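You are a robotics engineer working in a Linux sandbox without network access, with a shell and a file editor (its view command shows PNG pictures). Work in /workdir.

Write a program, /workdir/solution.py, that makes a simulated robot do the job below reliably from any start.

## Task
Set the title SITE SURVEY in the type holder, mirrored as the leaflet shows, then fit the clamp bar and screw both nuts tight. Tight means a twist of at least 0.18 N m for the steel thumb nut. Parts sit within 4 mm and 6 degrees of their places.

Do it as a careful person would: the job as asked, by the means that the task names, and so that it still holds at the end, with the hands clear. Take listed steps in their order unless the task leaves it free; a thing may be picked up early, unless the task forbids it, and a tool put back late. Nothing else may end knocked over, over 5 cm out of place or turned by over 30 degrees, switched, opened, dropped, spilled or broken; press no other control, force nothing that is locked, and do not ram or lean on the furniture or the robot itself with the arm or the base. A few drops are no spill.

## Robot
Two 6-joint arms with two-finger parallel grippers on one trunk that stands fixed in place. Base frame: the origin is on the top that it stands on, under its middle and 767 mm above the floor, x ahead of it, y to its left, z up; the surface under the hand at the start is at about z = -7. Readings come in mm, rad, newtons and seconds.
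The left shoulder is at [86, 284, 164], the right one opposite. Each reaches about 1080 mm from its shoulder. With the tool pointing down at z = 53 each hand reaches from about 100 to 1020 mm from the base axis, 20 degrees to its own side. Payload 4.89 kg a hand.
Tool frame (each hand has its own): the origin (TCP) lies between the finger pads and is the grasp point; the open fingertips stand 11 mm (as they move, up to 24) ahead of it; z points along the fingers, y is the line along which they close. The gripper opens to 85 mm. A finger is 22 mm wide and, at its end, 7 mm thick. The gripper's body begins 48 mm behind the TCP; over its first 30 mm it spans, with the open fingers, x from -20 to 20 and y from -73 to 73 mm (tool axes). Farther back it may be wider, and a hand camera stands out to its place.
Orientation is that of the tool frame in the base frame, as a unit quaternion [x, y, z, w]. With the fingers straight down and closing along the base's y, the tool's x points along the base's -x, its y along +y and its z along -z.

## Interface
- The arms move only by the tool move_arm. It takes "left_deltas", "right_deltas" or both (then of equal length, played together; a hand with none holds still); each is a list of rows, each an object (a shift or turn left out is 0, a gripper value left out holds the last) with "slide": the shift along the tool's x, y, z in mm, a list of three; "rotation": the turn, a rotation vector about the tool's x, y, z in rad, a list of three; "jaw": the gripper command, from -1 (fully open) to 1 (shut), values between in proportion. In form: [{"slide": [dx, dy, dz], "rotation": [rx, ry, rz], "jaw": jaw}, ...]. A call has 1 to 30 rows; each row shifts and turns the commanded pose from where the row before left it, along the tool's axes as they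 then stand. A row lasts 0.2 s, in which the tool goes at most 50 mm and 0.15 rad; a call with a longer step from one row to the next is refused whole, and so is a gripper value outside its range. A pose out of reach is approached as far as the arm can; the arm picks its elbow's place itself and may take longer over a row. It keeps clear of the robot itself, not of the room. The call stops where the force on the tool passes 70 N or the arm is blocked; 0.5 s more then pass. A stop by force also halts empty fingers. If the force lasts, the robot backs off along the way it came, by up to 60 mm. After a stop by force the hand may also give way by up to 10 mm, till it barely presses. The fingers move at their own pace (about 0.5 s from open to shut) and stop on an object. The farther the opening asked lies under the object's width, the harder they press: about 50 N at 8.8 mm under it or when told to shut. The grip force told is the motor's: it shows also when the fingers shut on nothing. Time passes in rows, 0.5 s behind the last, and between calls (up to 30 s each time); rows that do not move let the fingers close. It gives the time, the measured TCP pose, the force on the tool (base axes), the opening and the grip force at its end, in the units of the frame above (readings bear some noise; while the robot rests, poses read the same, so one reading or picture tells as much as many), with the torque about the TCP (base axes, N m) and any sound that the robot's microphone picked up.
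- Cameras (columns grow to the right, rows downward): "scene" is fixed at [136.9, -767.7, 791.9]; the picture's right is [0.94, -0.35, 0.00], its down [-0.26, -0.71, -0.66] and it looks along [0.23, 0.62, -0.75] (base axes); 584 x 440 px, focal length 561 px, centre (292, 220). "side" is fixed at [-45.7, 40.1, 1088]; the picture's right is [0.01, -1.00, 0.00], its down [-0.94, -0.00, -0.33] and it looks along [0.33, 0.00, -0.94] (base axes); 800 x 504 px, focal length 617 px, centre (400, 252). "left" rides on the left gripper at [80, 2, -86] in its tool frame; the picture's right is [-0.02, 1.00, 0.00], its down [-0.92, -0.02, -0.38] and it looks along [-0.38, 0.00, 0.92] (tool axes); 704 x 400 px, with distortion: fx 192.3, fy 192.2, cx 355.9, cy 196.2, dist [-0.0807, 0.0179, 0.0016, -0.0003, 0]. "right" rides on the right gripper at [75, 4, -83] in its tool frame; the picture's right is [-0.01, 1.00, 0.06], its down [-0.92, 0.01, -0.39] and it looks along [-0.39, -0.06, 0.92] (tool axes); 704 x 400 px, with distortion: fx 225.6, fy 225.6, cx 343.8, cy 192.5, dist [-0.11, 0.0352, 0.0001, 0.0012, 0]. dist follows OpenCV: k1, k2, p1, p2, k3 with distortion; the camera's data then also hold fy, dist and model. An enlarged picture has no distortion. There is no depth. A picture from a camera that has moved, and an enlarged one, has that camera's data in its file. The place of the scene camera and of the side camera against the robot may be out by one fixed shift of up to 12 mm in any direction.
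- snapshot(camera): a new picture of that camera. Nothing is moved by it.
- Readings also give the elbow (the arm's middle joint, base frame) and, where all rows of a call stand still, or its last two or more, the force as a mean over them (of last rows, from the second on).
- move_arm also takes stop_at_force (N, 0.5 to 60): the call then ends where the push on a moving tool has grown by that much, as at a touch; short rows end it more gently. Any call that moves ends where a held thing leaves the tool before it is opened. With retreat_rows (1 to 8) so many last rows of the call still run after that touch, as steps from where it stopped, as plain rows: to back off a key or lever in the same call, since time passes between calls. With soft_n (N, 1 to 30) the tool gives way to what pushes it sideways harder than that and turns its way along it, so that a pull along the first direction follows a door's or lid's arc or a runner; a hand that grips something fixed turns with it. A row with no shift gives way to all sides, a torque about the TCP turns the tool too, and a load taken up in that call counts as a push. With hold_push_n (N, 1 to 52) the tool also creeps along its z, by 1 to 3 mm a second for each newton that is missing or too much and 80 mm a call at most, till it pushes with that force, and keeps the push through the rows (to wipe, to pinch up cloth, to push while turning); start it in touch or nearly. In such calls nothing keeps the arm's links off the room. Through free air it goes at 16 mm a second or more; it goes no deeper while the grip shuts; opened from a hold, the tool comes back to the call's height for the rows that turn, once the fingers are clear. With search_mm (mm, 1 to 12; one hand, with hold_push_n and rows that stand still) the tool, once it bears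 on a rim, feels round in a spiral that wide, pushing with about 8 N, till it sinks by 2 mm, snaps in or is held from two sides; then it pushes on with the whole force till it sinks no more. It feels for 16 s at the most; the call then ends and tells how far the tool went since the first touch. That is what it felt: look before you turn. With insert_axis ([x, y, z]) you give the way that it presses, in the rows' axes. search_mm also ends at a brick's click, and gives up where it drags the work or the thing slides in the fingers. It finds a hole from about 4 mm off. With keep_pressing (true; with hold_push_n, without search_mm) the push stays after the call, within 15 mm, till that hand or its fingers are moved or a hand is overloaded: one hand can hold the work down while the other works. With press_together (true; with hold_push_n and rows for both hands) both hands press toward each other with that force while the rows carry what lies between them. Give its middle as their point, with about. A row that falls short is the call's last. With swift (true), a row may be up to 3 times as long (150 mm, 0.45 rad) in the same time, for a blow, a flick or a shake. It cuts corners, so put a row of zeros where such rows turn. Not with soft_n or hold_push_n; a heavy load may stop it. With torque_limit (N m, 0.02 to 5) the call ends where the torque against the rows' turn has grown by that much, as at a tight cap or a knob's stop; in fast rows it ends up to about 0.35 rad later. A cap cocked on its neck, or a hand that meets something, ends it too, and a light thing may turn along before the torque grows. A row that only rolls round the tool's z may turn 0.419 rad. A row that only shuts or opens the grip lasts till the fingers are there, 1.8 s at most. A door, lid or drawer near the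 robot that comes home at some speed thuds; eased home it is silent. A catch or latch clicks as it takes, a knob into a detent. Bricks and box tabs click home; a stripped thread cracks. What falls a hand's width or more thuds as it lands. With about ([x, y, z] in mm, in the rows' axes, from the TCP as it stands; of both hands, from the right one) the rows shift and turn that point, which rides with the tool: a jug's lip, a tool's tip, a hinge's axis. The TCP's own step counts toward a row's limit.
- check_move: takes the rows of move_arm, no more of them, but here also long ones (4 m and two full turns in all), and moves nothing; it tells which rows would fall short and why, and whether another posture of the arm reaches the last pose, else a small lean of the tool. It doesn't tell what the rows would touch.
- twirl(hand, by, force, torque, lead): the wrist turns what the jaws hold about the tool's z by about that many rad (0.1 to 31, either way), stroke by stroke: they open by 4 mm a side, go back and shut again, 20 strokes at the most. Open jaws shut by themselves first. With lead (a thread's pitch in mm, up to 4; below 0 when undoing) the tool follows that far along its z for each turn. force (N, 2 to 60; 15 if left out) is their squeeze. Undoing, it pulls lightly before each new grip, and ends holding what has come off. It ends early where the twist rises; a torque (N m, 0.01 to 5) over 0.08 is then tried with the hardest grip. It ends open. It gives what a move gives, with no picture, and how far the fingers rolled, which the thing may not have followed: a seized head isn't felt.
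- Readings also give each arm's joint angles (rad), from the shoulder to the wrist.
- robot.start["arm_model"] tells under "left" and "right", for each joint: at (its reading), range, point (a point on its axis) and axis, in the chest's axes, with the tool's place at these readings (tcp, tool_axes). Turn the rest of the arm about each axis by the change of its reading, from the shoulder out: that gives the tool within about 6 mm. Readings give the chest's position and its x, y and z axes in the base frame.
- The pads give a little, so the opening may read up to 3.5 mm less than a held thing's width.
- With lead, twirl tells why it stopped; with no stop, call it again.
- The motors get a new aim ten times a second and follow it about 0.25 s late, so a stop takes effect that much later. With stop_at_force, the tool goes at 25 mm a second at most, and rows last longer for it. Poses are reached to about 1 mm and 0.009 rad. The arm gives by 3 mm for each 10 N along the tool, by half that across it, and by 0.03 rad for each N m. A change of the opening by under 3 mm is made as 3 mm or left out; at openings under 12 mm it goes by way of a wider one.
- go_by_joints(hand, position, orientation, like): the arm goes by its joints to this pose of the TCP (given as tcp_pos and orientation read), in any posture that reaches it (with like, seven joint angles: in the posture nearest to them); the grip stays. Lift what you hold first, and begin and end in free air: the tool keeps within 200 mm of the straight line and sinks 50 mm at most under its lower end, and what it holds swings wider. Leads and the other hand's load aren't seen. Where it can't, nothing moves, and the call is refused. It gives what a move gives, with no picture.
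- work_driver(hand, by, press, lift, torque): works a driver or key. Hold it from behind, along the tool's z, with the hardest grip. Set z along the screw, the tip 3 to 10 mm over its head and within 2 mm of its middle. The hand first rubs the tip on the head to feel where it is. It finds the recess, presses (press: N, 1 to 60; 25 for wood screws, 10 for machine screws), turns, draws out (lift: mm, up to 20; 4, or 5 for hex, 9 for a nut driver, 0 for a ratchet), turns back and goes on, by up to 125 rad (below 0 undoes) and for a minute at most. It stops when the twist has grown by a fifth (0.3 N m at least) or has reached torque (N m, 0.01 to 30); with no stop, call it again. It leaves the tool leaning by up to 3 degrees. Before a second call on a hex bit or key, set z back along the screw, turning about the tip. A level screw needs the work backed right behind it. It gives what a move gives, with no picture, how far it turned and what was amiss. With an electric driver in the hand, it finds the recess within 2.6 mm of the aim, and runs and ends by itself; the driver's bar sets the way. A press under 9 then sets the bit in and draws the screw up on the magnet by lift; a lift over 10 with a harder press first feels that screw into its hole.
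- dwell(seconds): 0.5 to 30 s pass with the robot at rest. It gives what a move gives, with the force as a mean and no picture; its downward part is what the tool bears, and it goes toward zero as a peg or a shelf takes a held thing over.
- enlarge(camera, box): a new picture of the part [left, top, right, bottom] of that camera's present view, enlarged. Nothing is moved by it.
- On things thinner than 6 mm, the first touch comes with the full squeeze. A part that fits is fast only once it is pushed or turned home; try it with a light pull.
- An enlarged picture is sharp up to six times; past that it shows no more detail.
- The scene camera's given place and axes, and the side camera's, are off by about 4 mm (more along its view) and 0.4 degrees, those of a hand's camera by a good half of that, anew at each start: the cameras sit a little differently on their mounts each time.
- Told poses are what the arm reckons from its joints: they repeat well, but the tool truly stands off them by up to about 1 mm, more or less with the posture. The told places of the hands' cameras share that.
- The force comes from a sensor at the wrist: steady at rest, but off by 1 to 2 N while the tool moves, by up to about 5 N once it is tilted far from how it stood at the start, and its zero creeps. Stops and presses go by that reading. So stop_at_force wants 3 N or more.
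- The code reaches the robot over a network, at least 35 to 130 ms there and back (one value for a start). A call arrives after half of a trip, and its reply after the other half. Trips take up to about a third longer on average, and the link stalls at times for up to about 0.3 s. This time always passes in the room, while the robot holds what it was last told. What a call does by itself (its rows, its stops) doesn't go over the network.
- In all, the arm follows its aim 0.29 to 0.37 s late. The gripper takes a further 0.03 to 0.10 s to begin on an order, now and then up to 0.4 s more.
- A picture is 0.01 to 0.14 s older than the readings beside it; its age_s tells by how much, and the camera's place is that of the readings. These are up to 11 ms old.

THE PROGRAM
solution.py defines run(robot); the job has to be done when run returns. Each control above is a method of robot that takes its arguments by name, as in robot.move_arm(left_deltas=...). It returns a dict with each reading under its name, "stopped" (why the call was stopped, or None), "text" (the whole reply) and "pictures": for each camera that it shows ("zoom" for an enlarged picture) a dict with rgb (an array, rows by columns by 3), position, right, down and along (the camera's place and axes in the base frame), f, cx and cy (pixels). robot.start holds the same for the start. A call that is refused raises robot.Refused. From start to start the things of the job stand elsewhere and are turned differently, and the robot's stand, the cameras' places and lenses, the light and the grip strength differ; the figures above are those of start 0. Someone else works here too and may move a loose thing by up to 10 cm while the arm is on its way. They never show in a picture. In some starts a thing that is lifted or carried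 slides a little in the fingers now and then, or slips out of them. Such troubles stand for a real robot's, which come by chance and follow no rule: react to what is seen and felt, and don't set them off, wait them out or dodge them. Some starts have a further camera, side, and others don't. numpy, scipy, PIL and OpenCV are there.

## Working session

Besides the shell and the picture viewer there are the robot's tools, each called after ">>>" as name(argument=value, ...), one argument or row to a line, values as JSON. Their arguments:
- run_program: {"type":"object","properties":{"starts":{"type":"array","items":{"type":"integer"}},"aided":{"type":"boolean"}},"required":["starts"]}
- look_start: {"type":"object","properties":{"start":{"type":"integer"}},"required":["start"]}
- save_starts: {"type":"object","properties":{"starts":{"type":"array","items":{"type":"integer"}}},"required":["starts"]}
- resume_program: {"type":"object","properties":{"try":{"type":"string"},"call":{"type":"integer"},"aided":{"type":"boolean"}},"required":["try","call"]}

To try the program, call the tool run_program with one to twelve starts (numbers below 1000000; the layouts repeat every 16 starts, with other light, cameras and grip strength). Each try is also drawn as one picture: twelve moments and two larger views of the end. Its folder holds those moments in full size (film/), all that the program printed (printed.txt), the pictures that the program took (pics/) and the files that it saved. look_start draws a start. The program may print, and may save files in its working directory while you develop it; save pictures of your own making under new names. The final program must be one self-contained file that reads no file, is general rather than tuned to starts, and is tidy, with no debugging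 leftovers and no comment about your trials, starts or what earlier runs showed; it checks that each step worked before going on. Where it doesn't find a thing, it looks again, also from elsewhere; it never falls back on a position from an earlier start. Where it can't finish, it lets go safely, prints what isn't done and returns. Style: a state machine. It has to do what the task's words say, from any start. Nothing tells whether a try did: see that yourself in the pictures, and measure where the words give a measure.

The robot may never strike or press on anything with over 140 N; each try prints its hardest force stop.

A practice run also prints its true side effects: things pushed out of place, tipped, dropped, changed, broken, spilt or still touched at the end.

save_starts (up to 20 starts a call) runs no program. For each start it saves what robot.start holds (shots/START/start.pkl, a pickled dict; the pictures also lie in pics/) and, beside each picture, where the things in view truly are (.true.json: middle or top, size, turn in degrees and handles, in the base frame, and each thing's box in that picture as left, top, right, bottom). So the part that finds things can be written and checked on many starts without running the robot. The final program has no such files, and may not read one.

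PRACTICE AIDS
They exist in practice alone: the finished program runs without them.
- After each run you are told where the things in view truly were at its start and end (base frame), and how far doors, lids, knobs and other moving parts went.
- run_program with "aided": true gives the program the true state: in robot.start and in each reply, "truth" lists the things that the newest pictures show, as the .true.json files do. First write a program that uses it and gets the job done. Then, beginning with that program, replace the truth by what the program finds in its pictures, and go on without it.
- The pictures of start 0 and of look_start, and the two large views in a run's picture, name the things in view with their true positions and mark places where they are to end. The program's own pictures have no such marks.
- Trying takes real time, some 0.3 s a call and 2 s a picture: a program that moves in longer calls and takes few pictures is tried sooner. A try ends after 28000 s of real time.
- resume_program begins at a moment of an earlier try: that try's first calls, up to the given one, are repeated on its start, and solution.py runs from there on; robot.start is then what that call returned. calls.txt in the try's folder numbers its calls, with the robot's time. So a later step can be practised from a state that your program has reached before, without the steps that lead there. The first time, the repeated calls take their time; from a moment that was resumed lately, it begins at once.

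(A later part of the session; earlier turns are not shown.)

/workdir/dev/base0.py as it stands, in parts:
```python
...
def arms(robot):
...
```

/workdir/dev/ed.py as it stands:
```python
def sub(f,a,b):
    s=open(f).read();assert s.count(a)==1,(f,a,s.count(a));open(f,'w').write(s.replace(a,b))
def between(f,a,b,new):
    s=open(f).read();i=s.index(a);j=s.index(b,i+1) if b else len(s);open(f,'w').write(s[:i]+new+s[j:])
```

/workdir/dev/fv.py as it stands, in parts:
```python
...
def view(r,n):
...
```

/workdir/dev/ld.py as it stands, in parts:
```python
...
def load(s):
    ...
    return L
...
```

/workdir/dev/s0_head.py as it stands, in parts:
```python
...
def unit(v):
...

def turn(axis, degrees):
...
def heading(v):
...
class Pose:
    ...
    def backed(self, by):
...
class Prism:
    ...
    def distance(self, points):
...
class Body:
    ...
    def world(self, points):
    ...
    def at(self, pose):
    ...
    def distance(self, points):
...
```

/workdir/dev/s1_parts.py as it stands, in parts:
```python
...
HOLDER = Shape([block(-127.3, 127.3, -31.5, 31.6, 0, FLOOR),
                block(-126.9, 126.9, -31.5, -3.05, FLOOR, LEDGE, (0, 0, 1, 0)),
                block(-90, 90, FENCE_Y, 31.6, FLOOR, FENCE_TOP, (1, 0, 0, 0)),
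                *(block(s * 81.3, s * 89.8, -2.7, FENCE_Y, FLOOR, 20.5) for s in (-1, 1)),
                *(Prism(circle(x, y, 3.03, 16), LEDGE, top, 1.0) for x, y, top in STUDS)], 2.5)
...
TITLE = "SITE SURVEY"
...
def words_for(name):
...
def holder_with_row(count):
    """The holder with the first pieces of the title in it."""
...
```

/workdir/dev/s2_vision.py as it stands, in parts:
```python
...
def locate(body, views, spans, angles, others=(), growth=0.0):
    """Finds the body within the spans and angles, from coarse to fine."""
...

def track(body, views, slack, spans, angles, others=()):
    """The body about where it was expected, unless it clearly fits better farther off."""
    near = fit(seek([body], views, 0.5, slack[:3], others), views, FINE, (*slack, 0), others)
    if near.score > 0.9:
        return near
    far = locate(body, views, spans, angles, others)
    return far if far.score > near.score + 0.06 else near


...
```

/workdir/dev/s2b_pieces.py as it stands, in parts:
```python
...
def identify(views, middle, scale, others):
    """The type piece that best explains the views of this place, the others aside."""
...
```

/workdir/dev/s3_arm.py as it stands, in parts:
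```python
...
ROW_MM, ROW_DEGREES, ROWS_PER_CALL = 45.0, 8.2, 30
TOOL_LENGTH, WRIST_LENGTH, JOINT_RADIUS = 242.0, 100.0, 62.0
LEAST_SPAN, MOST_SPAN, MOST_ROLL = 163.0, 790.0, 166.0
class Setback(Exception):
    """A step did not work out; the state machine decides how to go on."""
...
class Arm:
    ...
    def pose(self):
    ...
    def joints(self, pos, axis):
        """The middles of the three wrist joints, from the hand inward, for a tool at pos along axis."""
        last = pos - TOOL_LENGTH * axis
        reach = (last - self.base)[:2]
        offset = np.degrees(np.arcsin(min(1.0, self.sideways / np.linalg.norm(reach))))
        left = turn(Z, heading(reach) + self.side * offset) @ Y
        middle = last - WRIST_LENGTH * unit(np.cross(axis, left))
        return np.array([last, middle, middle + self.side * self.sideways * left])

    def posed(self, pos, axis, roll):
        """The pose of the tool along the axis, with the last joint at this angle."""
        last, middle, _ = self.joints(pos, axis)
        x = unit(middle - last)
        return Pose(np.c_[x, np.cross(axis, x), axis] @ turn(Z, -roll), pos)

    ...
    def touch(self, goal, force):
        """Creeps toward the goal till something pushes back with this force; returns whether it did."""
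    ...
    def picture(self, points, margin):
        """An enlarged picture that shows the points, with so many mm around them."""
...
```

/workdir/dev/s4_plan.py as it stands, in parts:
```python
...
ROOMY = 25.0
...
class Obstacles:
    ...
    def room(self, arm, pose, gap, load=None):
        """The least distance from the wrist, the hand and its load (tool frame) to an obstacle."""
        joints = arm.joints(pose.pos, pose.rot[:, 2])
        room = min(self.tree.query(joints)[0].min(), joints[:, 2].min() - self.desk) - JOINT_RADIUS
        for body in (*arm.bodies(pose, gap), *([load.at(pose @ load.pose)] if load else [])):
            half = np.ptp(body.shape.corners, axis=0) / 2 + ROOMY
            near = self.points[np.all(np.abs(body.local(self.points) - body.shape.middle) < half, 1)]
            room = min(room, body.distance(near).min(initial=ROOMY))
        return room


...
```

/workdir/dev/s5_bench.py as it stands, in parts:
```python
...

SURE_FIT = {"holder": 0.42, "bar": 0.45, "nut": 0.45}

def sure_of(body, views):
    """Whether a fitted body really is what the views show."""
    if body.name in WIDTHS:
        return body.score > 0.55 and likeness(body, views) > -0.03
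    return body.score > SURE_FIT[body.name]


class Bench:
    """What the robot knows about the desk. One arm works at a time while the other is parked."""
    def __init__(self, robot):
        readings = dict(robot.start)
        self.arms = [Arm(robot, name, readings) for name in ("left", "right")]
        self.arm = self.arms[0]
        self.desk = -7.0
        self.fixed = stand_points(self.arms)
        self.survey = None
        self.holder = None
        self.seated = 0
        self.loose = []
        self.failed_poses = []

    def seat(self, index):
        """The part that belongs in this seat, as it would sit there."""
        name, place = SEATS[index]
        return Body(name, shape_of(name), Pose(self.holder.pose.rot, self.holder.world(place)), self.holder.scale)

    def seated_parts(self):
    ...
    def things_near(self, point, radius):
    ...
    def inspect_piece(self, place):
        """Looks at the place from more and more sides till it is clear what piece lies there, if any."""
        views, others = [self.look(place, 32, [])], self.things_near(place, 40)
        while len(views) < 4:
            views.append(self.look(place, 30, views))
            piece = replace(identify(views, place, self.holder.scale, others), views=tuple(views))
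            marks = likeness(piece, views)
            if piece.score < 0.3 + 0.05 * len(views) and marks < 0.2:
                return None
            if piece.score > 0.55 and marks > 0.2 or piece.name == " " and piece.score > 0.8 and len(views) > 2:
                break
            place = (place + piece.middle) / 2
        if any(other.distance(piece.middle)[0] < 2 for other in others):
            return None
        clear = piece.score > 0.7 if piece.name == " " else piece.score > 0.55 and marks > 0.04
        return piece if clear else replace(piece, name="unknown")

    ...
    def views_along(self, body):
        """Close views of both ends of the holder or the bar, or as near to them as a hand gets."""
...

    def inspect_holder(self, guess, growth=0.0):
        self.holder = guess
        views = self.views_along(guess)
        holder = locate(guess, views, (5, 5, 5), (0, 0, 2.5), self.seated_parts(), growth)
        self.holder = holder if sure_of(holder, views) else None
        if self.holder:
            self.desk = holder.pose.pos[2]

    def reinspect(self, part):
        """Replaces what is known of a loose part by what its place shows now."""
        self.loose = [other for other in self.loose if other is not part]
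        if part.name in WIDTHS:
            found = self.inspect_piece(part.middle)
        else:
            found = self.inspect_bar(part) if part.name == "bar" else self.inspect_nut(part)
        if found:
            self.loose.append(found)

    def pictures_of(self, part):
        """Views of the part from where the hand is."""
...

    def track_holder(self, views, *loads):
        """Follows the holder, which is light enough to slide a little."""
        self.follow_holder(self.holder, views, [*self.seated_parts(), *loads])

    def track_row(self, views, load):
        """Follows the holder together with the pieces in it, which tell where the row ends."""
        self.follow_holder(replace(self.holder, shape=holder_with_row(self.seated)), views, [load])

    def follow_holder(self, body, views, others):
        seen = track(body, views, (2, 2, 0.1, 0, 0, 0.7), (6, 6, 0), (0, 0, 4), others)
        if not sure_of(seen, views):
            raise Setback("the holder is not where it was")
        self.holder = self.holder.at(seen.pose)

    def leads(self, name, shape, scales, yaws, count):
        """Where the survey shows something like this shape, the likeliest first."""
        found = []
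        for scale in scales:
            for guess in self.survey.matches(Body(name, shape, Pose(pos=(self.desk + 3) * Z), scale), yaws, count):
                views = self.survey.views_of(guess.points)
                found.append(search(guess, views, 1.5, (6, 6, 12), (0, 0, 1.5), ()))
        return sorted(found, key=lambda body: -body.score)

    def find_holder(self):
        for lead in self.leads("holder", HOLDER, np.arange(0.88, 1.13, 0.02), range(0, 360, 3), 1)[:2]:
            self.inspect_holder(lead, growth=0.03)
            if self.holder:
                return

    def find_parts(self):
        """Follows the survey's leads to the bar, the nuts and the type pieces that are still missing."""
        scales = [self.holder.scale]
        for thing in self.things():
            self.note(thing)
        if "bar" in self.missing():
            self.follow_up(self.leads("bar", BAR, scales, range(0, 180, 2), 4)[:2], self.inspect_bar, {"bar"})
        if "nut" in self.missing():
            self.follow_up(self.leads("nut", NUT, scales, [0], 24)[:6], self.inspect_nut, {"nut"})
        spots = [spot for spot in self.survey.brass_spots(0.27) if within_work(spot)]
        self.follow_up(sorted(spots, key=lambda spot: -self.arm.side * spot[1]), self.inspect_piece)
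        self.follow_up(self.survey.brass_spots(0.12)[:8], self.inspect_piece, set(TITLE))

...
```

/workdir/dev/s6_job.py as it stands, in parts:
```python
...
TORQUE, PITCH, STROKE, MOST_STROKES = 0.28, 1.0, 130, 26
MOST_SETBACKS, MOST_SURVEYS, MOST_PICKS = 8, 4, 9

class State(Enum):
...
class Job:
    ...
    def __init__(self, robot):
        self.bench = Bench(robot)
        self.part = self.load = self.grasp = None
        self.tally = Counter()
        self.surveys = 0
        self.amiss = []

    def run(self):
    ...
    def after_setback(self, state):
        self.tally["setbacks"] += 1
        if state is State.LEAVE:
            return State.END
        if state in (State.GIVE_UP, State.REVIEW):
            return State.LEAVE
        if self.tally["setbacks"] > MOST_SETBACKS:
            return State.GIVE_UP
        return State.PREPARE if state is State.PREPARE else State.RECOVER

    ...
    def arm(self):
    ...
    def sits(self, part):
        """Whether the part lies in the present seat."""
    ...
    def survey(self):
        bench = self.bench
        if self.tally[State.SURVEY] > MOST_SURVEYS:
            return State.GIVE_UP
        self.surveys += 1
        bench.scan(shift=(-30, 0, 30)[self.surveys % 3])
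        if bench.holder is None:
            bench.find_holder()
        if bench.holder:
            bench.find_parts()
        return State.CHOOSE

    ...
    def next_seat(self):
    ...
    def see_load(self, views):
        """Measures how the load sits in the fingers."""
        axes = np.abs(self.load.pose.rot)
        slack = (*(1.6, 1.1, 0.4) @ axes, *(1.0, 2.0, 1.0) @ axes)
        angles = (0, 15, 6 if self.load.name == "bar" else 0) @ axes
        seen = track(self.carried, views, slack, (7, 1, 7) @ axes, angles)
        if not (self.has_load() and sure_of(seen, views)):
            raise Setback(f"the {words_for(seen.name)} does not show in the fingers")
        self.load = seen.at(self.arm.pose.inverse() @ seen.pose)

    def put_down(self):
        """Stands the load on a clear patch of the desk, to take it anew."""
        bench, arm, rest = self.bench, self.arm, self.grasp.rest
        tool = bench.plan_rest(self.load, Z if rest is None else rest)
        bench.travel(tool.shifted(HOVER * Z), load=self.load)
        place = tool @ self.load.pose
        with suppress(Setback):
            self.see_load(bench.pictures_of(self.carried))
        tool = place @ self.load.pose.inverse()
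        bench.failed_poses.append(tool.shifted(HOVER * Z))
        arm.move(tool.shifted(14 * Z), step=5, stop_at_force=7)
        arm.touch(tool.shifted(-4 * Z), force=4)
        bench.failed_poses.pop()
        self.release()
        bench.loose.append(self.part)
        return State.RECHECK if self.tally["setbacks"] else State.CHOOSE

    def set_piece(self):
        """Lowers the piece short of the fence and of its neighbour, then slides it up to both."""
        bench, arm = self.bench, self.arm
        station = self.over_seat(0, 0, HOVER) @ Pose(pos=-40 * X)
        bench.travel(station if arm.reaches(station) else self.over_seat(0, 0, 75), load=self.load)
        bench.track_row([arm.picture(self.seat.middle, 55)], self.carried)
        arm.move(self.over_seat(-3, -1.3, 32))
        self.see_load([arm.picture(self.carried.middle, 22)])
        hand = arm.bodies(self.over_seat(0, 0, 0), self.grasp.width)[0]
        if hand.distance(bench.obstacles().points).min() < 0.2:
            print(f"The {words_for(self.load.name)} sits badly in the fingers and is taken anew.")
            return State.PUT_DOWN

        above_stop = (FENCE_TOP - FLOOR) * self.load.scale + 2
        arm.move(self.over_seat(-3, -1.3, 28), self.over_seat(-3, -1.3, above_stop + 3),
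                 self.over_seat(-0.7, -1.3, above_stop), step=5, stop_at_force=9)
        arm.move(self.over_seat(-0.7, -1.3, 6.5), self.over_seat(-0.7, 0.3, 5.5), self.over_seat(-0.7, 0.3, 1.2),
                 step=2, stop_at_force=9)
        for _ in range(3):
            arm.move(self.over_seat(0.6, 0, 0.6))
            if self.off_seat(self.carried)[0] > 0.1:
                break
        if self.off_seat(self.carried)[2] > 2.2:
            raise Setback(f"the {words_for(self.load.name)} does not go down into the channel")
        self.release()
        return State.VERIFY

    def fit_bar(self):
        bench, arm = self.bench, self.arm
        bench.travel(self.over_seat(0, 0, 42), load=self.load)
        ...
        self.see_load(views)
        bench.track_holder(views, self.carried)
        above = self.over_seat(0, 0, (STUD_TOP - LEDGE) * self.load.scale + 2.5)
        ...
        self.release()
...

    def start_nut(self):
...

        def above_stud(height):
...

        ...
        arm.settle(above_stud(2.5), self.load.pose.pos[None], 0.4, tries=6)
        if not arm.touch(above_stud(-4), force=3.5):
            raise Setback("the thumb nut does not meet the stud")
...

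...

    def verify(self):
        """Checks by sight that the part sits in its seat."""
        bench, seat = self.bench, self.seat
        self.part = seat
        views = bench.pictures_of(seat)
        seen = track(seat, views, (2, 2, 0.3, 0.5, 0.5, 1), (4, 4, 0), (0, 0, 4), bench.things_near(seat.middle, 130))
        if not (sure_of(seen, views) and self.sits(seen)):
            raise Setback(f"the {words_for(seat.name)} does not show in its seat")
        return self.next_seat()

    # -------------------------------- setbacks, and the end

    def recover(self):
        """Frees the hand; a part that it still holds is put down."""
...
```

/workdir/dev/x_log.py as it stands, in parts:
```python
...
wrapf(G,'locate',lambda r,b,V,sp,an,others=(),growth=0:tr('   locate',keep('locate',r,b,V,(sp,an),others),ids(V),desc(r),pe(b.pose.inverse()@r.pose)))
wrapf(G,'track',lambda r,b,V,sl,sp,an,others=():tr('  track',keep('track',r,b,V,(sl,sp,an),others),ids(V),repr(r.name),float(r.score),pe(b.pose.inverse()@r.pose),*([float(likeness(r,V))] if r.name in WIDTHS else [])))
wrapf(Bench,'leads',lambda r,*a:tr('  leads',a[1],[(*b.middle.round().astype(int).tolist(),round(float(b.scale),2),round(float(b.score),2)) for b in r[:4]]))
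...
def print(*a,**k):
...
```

```bash
cd /workdir/dev; sed -n 1,25p t17.py; grep -n -B3 -A3 "fell short" ../runs/016_start3/trace.txt | cut -c1-200; sed -n '/SET_PIECE 1 /,/VERIFY/p' ../runs/016_start3/trace.txt | cut -c1-200
```

```text
from lib import *
import sys,time,os;os.chdir('..');sys.path.insert(0,'.')
from tr import things
class R: Refused=Exception
for s in eval(sys.argv[1]):
    r=R();r.start=pickle.load(open(f'shots/{s}/start.pkl','rb'));T=things(s);b=Bench(r)
    h=[t for t in T if 'holder' in t['name']][0];sc=h['size'][0]/256;b.desk=h['foot_top_z'][0]
    b.holder=Body('holder',HOLDER,Pose(turn(Z,h['yaw']),[*h['centre'][:2],b.desk]),sc)
    for t in T:
        n=t['name'];k=n[-1].upper() if 'letter' in n else ' ' if 'space' in n else 'bar' if 'bar' in n else 'nut' if 'nut' in n else None
        if k is None: continue
        Rr=turn(Z,t.get('yaw',0))@turn(X if k=='bar' else Y,t.get('tilt',0) if k!='bar' or t['tilt']>10 else 0)
        p=Body(k,shape_of(k),Pose(Rr),sc);p.pose.pos=np.r_[t['centre'][:2]-p.middle[:2],max(b.desk,t['foot_top_z'][0])-p.corners[:,2].min()];b.loose.append(p)
    out=[];t0=time.time()
    for i,(k,_) in enumerate(SEATS):
        b.seated=i;P=[p for p in b.loose if p.name==k]
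        if not P: continue
        p=P[0]
        try:
            g=b.plan_grasp(p);room=b.obstacles([t for t in b.things() if t is not p]).room(g.arm,g.tool,g.opening)
            if g.rest is not None or room<6: out.append(f"{k}{'' if p.up[2]>.9 else '(lying)'}:{'seat' if g.rest is None else 'shift' if g.rest[2] else 'SHIFT2'} l{degrees_between(g.tool.rot[:,2],-Z):.0f} r{room:.0f}")
            if k=='nut': b.arm=g.arm;b.plan_strokes(b.seat(i).pose.pos+28*Z,130)
        except Setback as e: out.append(f'{k}:FAIL {p.middle.round()} {e}')
        b.loose.remove(p)
    print(s,' '.join(out),'%.0fs'%(time.time()-t0))
239- 389.2    locate #54 [97] 'U' at [182.6 286.9   2.8] yaw 11.8 up [-0.  0.  1.] sc 0.966 score 0.83 [ 1.07  0.79 -0.    0.    0.    0.05]
240- 389.2   track #55 [97] 'U' 0.83 [ 1.07  0.79 -0.   -0.    0.    0.05] 0.41
241- 390.3   call 318 move_arm left hand out of reach, approached as far as the arm can: row 1 (row 1: the arm would meet the robot's body; short by 17.0 mm and 0.017 rad)
242: 390.3 !! PICK: the left arm fell short of its goal.
243- 390.3 RECOVER 6 call 318 cpu 64
244- 391.5     grip 38.10 38.10
245- 392.8     mv l 3 [224.9 293.6 101.5] err [ 0.03 -0.23 -0.09  0.01 -0.11  0.  ] F [-2.6 -0.5 -0.2]
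 252.9 SET_PIECE 1 call 221 cpu 61
 262.8     mv r 41 [362.1  34.   83.8] err [-0.31  0.13  0.94 -0.03  0.28 -0.2 ] F [ 0.3 -0.4  0.3] off [-40.14  -0.29  44.38]
 262.8    locate #26 [78] 'holder' at [349.   27.5   8.1] yaw 0.9 up [ 0. -0.  1.] sc 0.966 score 0.70 [-0.01  1.2   0.    0.    0.    0.22]
 262.8   track #27 [78] 'holder' 0.70 [-0.01  1.2  -0.02  0.    0.    0.22]
 264.1     mv r 1 [399.1  33.6  71.3] err [-0.3   1.24  0.13  0.2  -0.06  0.14] F [-0.2  0.  -0.6] off [-3.33 -2.43 31.85]
 264.1   track #28 [79] 'I' 1.00 [ 0.15  0.56 -0.13 -0.03  0.79  0.1 ] 0.24
 266.0     mv r 5 [401.3  35.4  52.1] err [ 0.3  -1.08 -0.68 -0.29  0.18  0.04] F [-0.1 -0.3 -0.3] off [-0.29 -0.41 12.66]
 268.4     mv r 8 [401.2  35.4  40.9] err [ 0.19  0.52 -0.24 -0.06 -0.39  0.04] F [-0.1 -0.5 -0.6] off [-0.76 -0.26  1.38]
 269.3     mv r 1 [401.2  35.8  40.3] err [-1.1  -0.19 -0.24 -0.06  0.29  0.04] F [-1.  -2.6  1.2] off [-0.31  0.14  0.88]
 270.2     mv r 1 [402.3  35.7  40.2] err [ 0.   -0.07 -0.14  0.06 -0.28  0.04] F [-2.5 -2.5  0. ] off [0.42 0.09 0.7 ]
 271.6     grip 29.29 29.10
 273.1     mv r 4 [402.4  35.9  84.6] err [ 0.48 -0.83  0.61  0.    0.   -0.  ] F [-0.2 -0.6 -0.9]
 273.1 VERIFY 1 call 233 cpu 61
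```

```bash
cd /workdir/dev; cat > t21.py <<'EOF'
from fv import *
class R: Refused=Exception
r=R();r.start=pickle.load(open(f'../shots/3/start.pkl','rb'));b=Bench(r);a=b.arms[0]
print(r.start['arm_model']['left'])
for n in (97,104):
    t=view('016',n).tool
    for d in (0,3,20,45):
        p=t.backed(-d);J=a.joints(p.pos,p.rot[:,2]);print(n,d,p.pos,p.rot[:,2],'span',np.linalg.norm(J[2]-a.base).round(),J.round().tolist(),'cam',p(a.mount.pos).round(),a.base)
EOF
python3 t21.py
```

```text
{'at': [-0.08133, 0.13369, 0.0, 1.47393, 1.61024, 1.56678, -0.07522], 'range': [[-2.96706, 2.96706], [-1.65806, 1.95477], [0.0, 0.0], [0.03491, 2.86234], [-1.15192, 4.76475], [-2.96706, 2.96706], [-3.05433, 3.05433]], 'point': [[60.0, 420.0, 0.0], [71.2, 282.5, 0.0], [71.2, 282.5, 0.0], [117.0, 417.6, 421.2], [507.4, 449.4, 406.8], [517.8, 322.9, 406.8], [617.7, 330.6, 307.1]], 'axis': [[0.0, 0.0, -1.0], [-0.0812, 0.9967, 0.0], [0.0, 0.0, 0.0], [-0.0812, 0.9967, 0.0], [0.0812, -0.9967, 0.0], [0.9967, 0.0812, 0.0027], [-0.003, 0.0037, 1.0]], 'slides': [False, False, False, False, False, False, False], 'tcp': [618.1, 330.1, 165.0], 'tool_axes': [[-1.0, -0.0062, -0.003], [-0.0061, 1.0, -0.0038], [0.003, -0.0037, -1.0]]}
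97 0 [207.69 289.79  61.54] [-0.39 -0.09 -0.92] span 209.0 [[302.0, 312.0, 283.0], [211.0, 302.0, 323.0], [195.0, 436.0, 323.0]] cam [170. 280. 173.] [ 60.1 419.9 163.9]
97 3 [206.52 289.51  58.79] [-0.39 -0.09 -0.92] span 207.0 [[301.0, 312.0, 281.0], [210.0, 301.0, 320.0], [194.0, 435.0, 320.0]] cam [169. 280. 170.] [ 60.1 419.9 163.9]
97 20 [199.9  287.93  43.21] [-0.39 -0.09 -0.92] span 191.0 [[294.0, 310.0, 265.0], [203.0, 300.0, 305.0], [188.0, 434.0, 305.0]] cam [163. 278. 155.] [ 60.1 419.9 163.9]
97 45 [190.17 285.6   20.3 ] [-0.39 -0.09 -0.92] span 168.0 [[284.0, 308.0, 242.0], [193.0, 298.0, 282.0], [179.0, 433.0, 282.0]] cam [153. 276. 132.] [ 60.1 419.9 163.9]
104 0 [189.02 256.2   60.85] [-0.1   0.46 -0.88] span 241.0 [[212.0, 145.0, 274.0], [137.0, 199.0, 311.0], [215.0, 309.0, 311.0]] cam [215. 148. 100.] [ 60.1 419.9 163.9]
104 3 [188.73 257.59  58.2 ] [-0.1   0.46 -0.88] span 238.0 [[212.0, 146.0, 272.0], [136.0, 200.0, 308.0], [214.0, 310.0, 308.0]] cam [215. 149.  97.] [ 60.1 419.9 163.9]
104 20 [187.08 265.41  43.2 ] [-0.1   0.46 -0.88] span 222.0 [[211.0, 154.0, 257.0], [133.0, 207.0, 293.0], [209.0, 318.0, 293.0]] cam [213. 157.  82.] [ 60.1 419.9 163.9]
104 45 [184.66 276.92  21.14] [-0.1   0.46 -0.88] span 198.0 [[208.0, 166.0, 235.0], [129.0, 216.0, 270.0], [202.0, 330.0, 270.0]] cam [211. 169.  60.] [ 60.1 419.9 163.9]
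```

```bash
cd /workdir/dev; python3 - <<'EOF'
from ed import *
f='s3_arm.py'
sub(f,"TOOL_LENGTH, WRIST_LENGTH, JOINT_RADIUS = 242.0, 100.0, 62.0","TOOL_LENGTH, WRIST_LENGTH, JOINT_RADIUS, SHOULDER_RADIUS = 242.0, 100.0, 62.0, 84.0")
sub(f,'"""The middles of the three wrist joints, from the hand inward, for a tool at pos along axis."""','"""The three wrist joints from the hand inward, and the shoulder, for a tool at pos along axis."""')
sub(f,"""        left = turn(Z, heading(reach) + self.side * offset) @ Y
        middle = last - WRIST_LENGTH * unit(np.cross(axis, left))
        return np.array([last, middle, middle + self.side * self.sideways * left])""","""        left = turn(Z, heading(reach) + self.side * offset) @ Y
        middle, aside = last - WRIST_LENGTH * unit(np.cross(axis, left)), self.side * self.sideways * left
        return np.array([last, middle, middle + aside, self.base - aside])""")
sub(f,"last, middle, _ = self.joints(pos, axis)","last, middle = self.joints(pos, axis)[:2]")
f='s4_plan.py'
sub(f,"""        joints = arm.joints(pose.pos, pose.rot[:, 2])
        room = min(self.tree.query(joints)[0].min(), joints[:, 2].min() - self.desk) - JOINT_RADIUS
""","""        wrist, shoulder = np.split(arm.joints(pose.pos, pose.rot[:, 2]), [3])
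        room = min(self.tree.query(wrist)[0].min(), wrist[:, 2].min() - self.desk) - JOINT_RADIUS
""")
sub(f,"room = min(room, body.distance(near).min(initial=ROOMY))","room = min(room, body.distance(near).min(initial=ROOMY), body.distance(shoulder)[0] - SHOULDER_RADIUS)")
f='s2_vision.py'
sub(f,'''def track(body, views, slack, spans, angles, others=()):
    """The body about where it was expected, unless it clearly fits better farther off."""''','''def track(body, views, slack, spans, angles, others=(), enough=0.9):
    """The body about where it was expected, unless it scores less than enough there and fits better farther off."""''')
sub(f,"if near.score > 0.9:","if near.score > enough:")
f='s5_bench.py'
sub(f,'{"holder": 0.42, "bar": 0.45, "nut": 0.45}','{"holder": 0.45, "bar": 0.5, "nut": 0.6}')
sub(f,"return body.score > 0.55 and likeness","return body.score > 0.65 and likeness")
sub(f,"piece.score < 0.3 + 0.05 * len(views)","piece.score < 0.38 + 0.05 * len(views)")
sub(f,'if piece.score > 0.55 and marks > 0.2 or piece.name == " " and piece.score > 0.8 and','if piece.score > 0.62 and marks > 0.2 or piece.name == " " and piece.score > 0.85 and')
sub(f,'clear = piece.score > 0.7 if piece.name == " " else piece.score > 0.55 and','clear = piece.score > 0.78 if piece.name == " " else piece.score > 0.62 and')
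between(f,"    def inspect_holder(","    def reinspect(",'''    def inspect_holder(self, guess, first=False):
        """Finds the holder near the guess; the first look also settles its size and the height of the desk."""
        self.holder = guess
        views = self.views_along(guess)
        holder = locate(guess, views, (6, 6, 5 * first), (0, 0, 3), self.seated_parts(), 0.03 * first)
        self.holder = holder if sure_of(holder, views) else None
        if self.holder and first:
            self.desk, self.scale = holder.pose.pos[2], holder.scale

''')
between(f,"    def track_holder(","    def leads(",'''    def track_holder(self, views, *loads):
        """Follows the holder, which is light enough to slide a little, and the end of the row in it."""
        if self.seated < len(TITLE):
            body, others = replace(self.holder, shape=holder_with_row(self.seated)), loads
        else:
            body, others = self.holder, [*self.seated_parts(), *loads]
        seen = track(body, views, (2, 2, 0, 0, 0, 0.7), (6, 6, 0), (0, 0, 4), others)
        if not sure_of(seen, views):
            raise Setback("the holder is not where it was")
        self.holder = self.holder.at(seen.pose)

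''')
between(f,"    def find_holder(","    def find_parts(",'''    def find_holder(self):
        first = self.scale is None
        scales = np.arange(0.88, 1.13, 0.02) if first else [self.scale]
        for lead in self.leads("holder", HOLDER, scales, range(0, 360, 3), 1 if first else 4)[:2]:
            if not first:
                lead.pose.pos[2] = self.desk
            self.inspect_holder(lead, first)
            if self.holder:
                return

''')
sub(f,"        scales = [self.holder.scale]\n","        scales = [self.scale]\n")
sub(f,"identify(views, place, self.holder.scale, others)","identify(views, place, self.scale, others)")
sub(f,"self.holder.world(place)), self.holder.scale)","self.holder.world(place)), self.scale)")
sub(f,"        self.desk = -7.0\n","        self.desk = -7.0\n        self.scale = None\n")
f='s6_job.py'
sub(f,"MOST_SETBACKS, MOST_SURVEYS, MOST_PICKS = 8, 4, 9","MOST_SETBACKS, MOST_SURVEYS, MOST_PICKS = 12, 4, 14")
sub(f,"        self.amiss = []\n","        self.shaken = False\n        self.amiss = []\n")
sub(f,'''        self.tally["setbacks"] += 1
''','''        self.tally["setbacks"] += 1
        self.shaken = True
''')
sub(f,'''        return State.RECHECK if self.tally["setbacks"] else State.CHOOSE''','''        return State.RECHECK''')
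sub(f,'''        if bench.holder:
            bench.inspect_holder(bench.holder)
''','''        if self.shaken and bench.holder:
            bench.inspect_holder(bench.holder)
        self.shaken = False
''')
sub(f,"(7, 1, 7) @ axes, angles)","(7, 1, 7) @ axes, angles, enough=0.76)")
sub(f,"bench.track_row(","bench.track_holder(")
sub(f,"arm.touch(above_stud(-4), force=3.5)","arm.touch(above_stud(-6), force=3.5)")
between(f,"    def verify(","    # -------------------------------- setbacks",'''    def verify(self):
        """Checks by sight that the part sits in its seat."""
        bench = self.bench
        self.part = self.seat
        bench.track_holder([self.arm.picture(self.seat.corners, 45)], self.seat)
        seat = self.seat
        views = bench.pictures_of(seat)
        seen = track(seat, views, (2, 2, 0.3, 0.5, 0.5, 1), (4, 4, 0), (0, 0, 4), bench.things_near(seat.middle, 130))
        if not (sure_of(seen, views) and self.sits(seen)):
            raise Setback(f"the {words_for(seat.name)} does not show in its seat")
        return self.next_seat()

''')
sub('x_log.py',"lambda r,b,V,sl,sp,an,others=():tr","lambda r,b,V,sl,sp,an,others=(),enough=0:tr")
EOF
./build.sh x_log.py; python3 t17.py "range(16)"
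```

```text
Traceback (most recent call last):
  File "/workdir/dev/t17.py", line 20, in <module>
    g=b.plan_grasp(p);room=b.obstacles([t for t in b.things() if t is not p]).room(g.arm,g.tool,g.opening)
  File "/workdir/dev/s5_bench.py", line 295, in plan_grasp
    obstacles = self.obstacles([thing for thing in self.things() if thing is not part])
  File "/workdir/dev/s5_bench.py", line 51, in obstacles
    return Obstacles(np.vstack([self.fixed, *(thing.points for thing in things)]), self.desk)
                               ^^^^^^^^^^^^^^^^^^^^^^^^^^^^^^^^^^^^^^^^^^^^^^^^^
  File "/workdir/dev/s5_bench.py", line 51, in <genexpr>
    return Obstacles(np.vstack([self.fixed, *(thing.points for thing in things)]), self.desk)
                                              ^^^^^^^^^^^^
  File "/workdir/dev/s0_head.py", line 227, in points
    return self.world(self.shape.points)
           ~~~~~~~~~~^^^^^^^^^^^^^^^^^^^
  File "/workdir/dev/s0_head.py", line 191, in world
    return self.pose(np.asarray(points, float) * self.scale)
                     ~~~~~~~~~~~~~~~~~~~~~~~~~~^~~~~~~~~~~~
TypeError: unsupported operand type(s) for *: 'float' and 'NoneType'
```

```bash
cd /workdir/dev; sed -i "s/b.desk=h\['foot_top_z'\]\[0\]/b.desk=h['foot_top_z'][0];b.scale=sc/" t17.py; python3 t17.py "range(16)"
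```

```text
0 S:shift l12 r22 I:shift l8 r25 E:shift l44 r13 S:shift l0 r12 V:shift l20 r25 nut:shift l20 r25 1s
1 U:shift l16 r19 R:shift l32 r5 Y:shift l4 r25 nut:shift l8 r25 1s
2 S:shift l4 r25 I:shift l0 r13 U(lying):shift l33 r14 R:shift l20 r25 1s
3 S:seat l0 r5 U:shift l24 r24 1s
4 S:shift l20 r13 S:shift l8 r20 U:shift l28 r16 R:shift l32 r15 V:shift l8 r25 Y:shift l4 r25 nut:shift l8 r20 1s
5 S:shift l16 r21 T:shift l0 r12 Y:shift l40 r17 1s
6 S:shift l20 r16 E:shift l0 r9 bar:shift l20 r16 1s
7 E:shift l24 r25  :seat l0 r5 S:shift l12 r18 1s
8 U:shift l24 r7 R:shift l16 r25 Y:shift l4 r25 1s
9 S:shift l16 r8 T:shift l16 r14 E:shift l16 r12  :shift l8 r17 S:shift l16 r20 R:shift l20 r3 E:shift l12 r18 Y:shift l40 r20 2s
10 T(lying):shift l37 r20 Y:shift l4 r25 1s
11 S:shift l8 r25 Y:shift l16 r25 bar:shift l8 r25 1s
12 S:shift l0 r12 V:shift l12 r25 bar:shift l24 r16 1s
13 S:shift l16 r20 T:shift l28 r17  :shift l8 r25 V:seat l0 r3 E(lying):shift l45 r25 2s
14  :shift l12 r14 U:shift l24 r20 R(lying):shift l45 r6 E:shift l16 r25 1s
15 S:shift l0 r25 I:seat l0 r4 E(lying):shift l29 r9 S:shift l8 r5 U:shift l0 r25 bar:shift l10 r25 nut:shift l4 r25 2s
```

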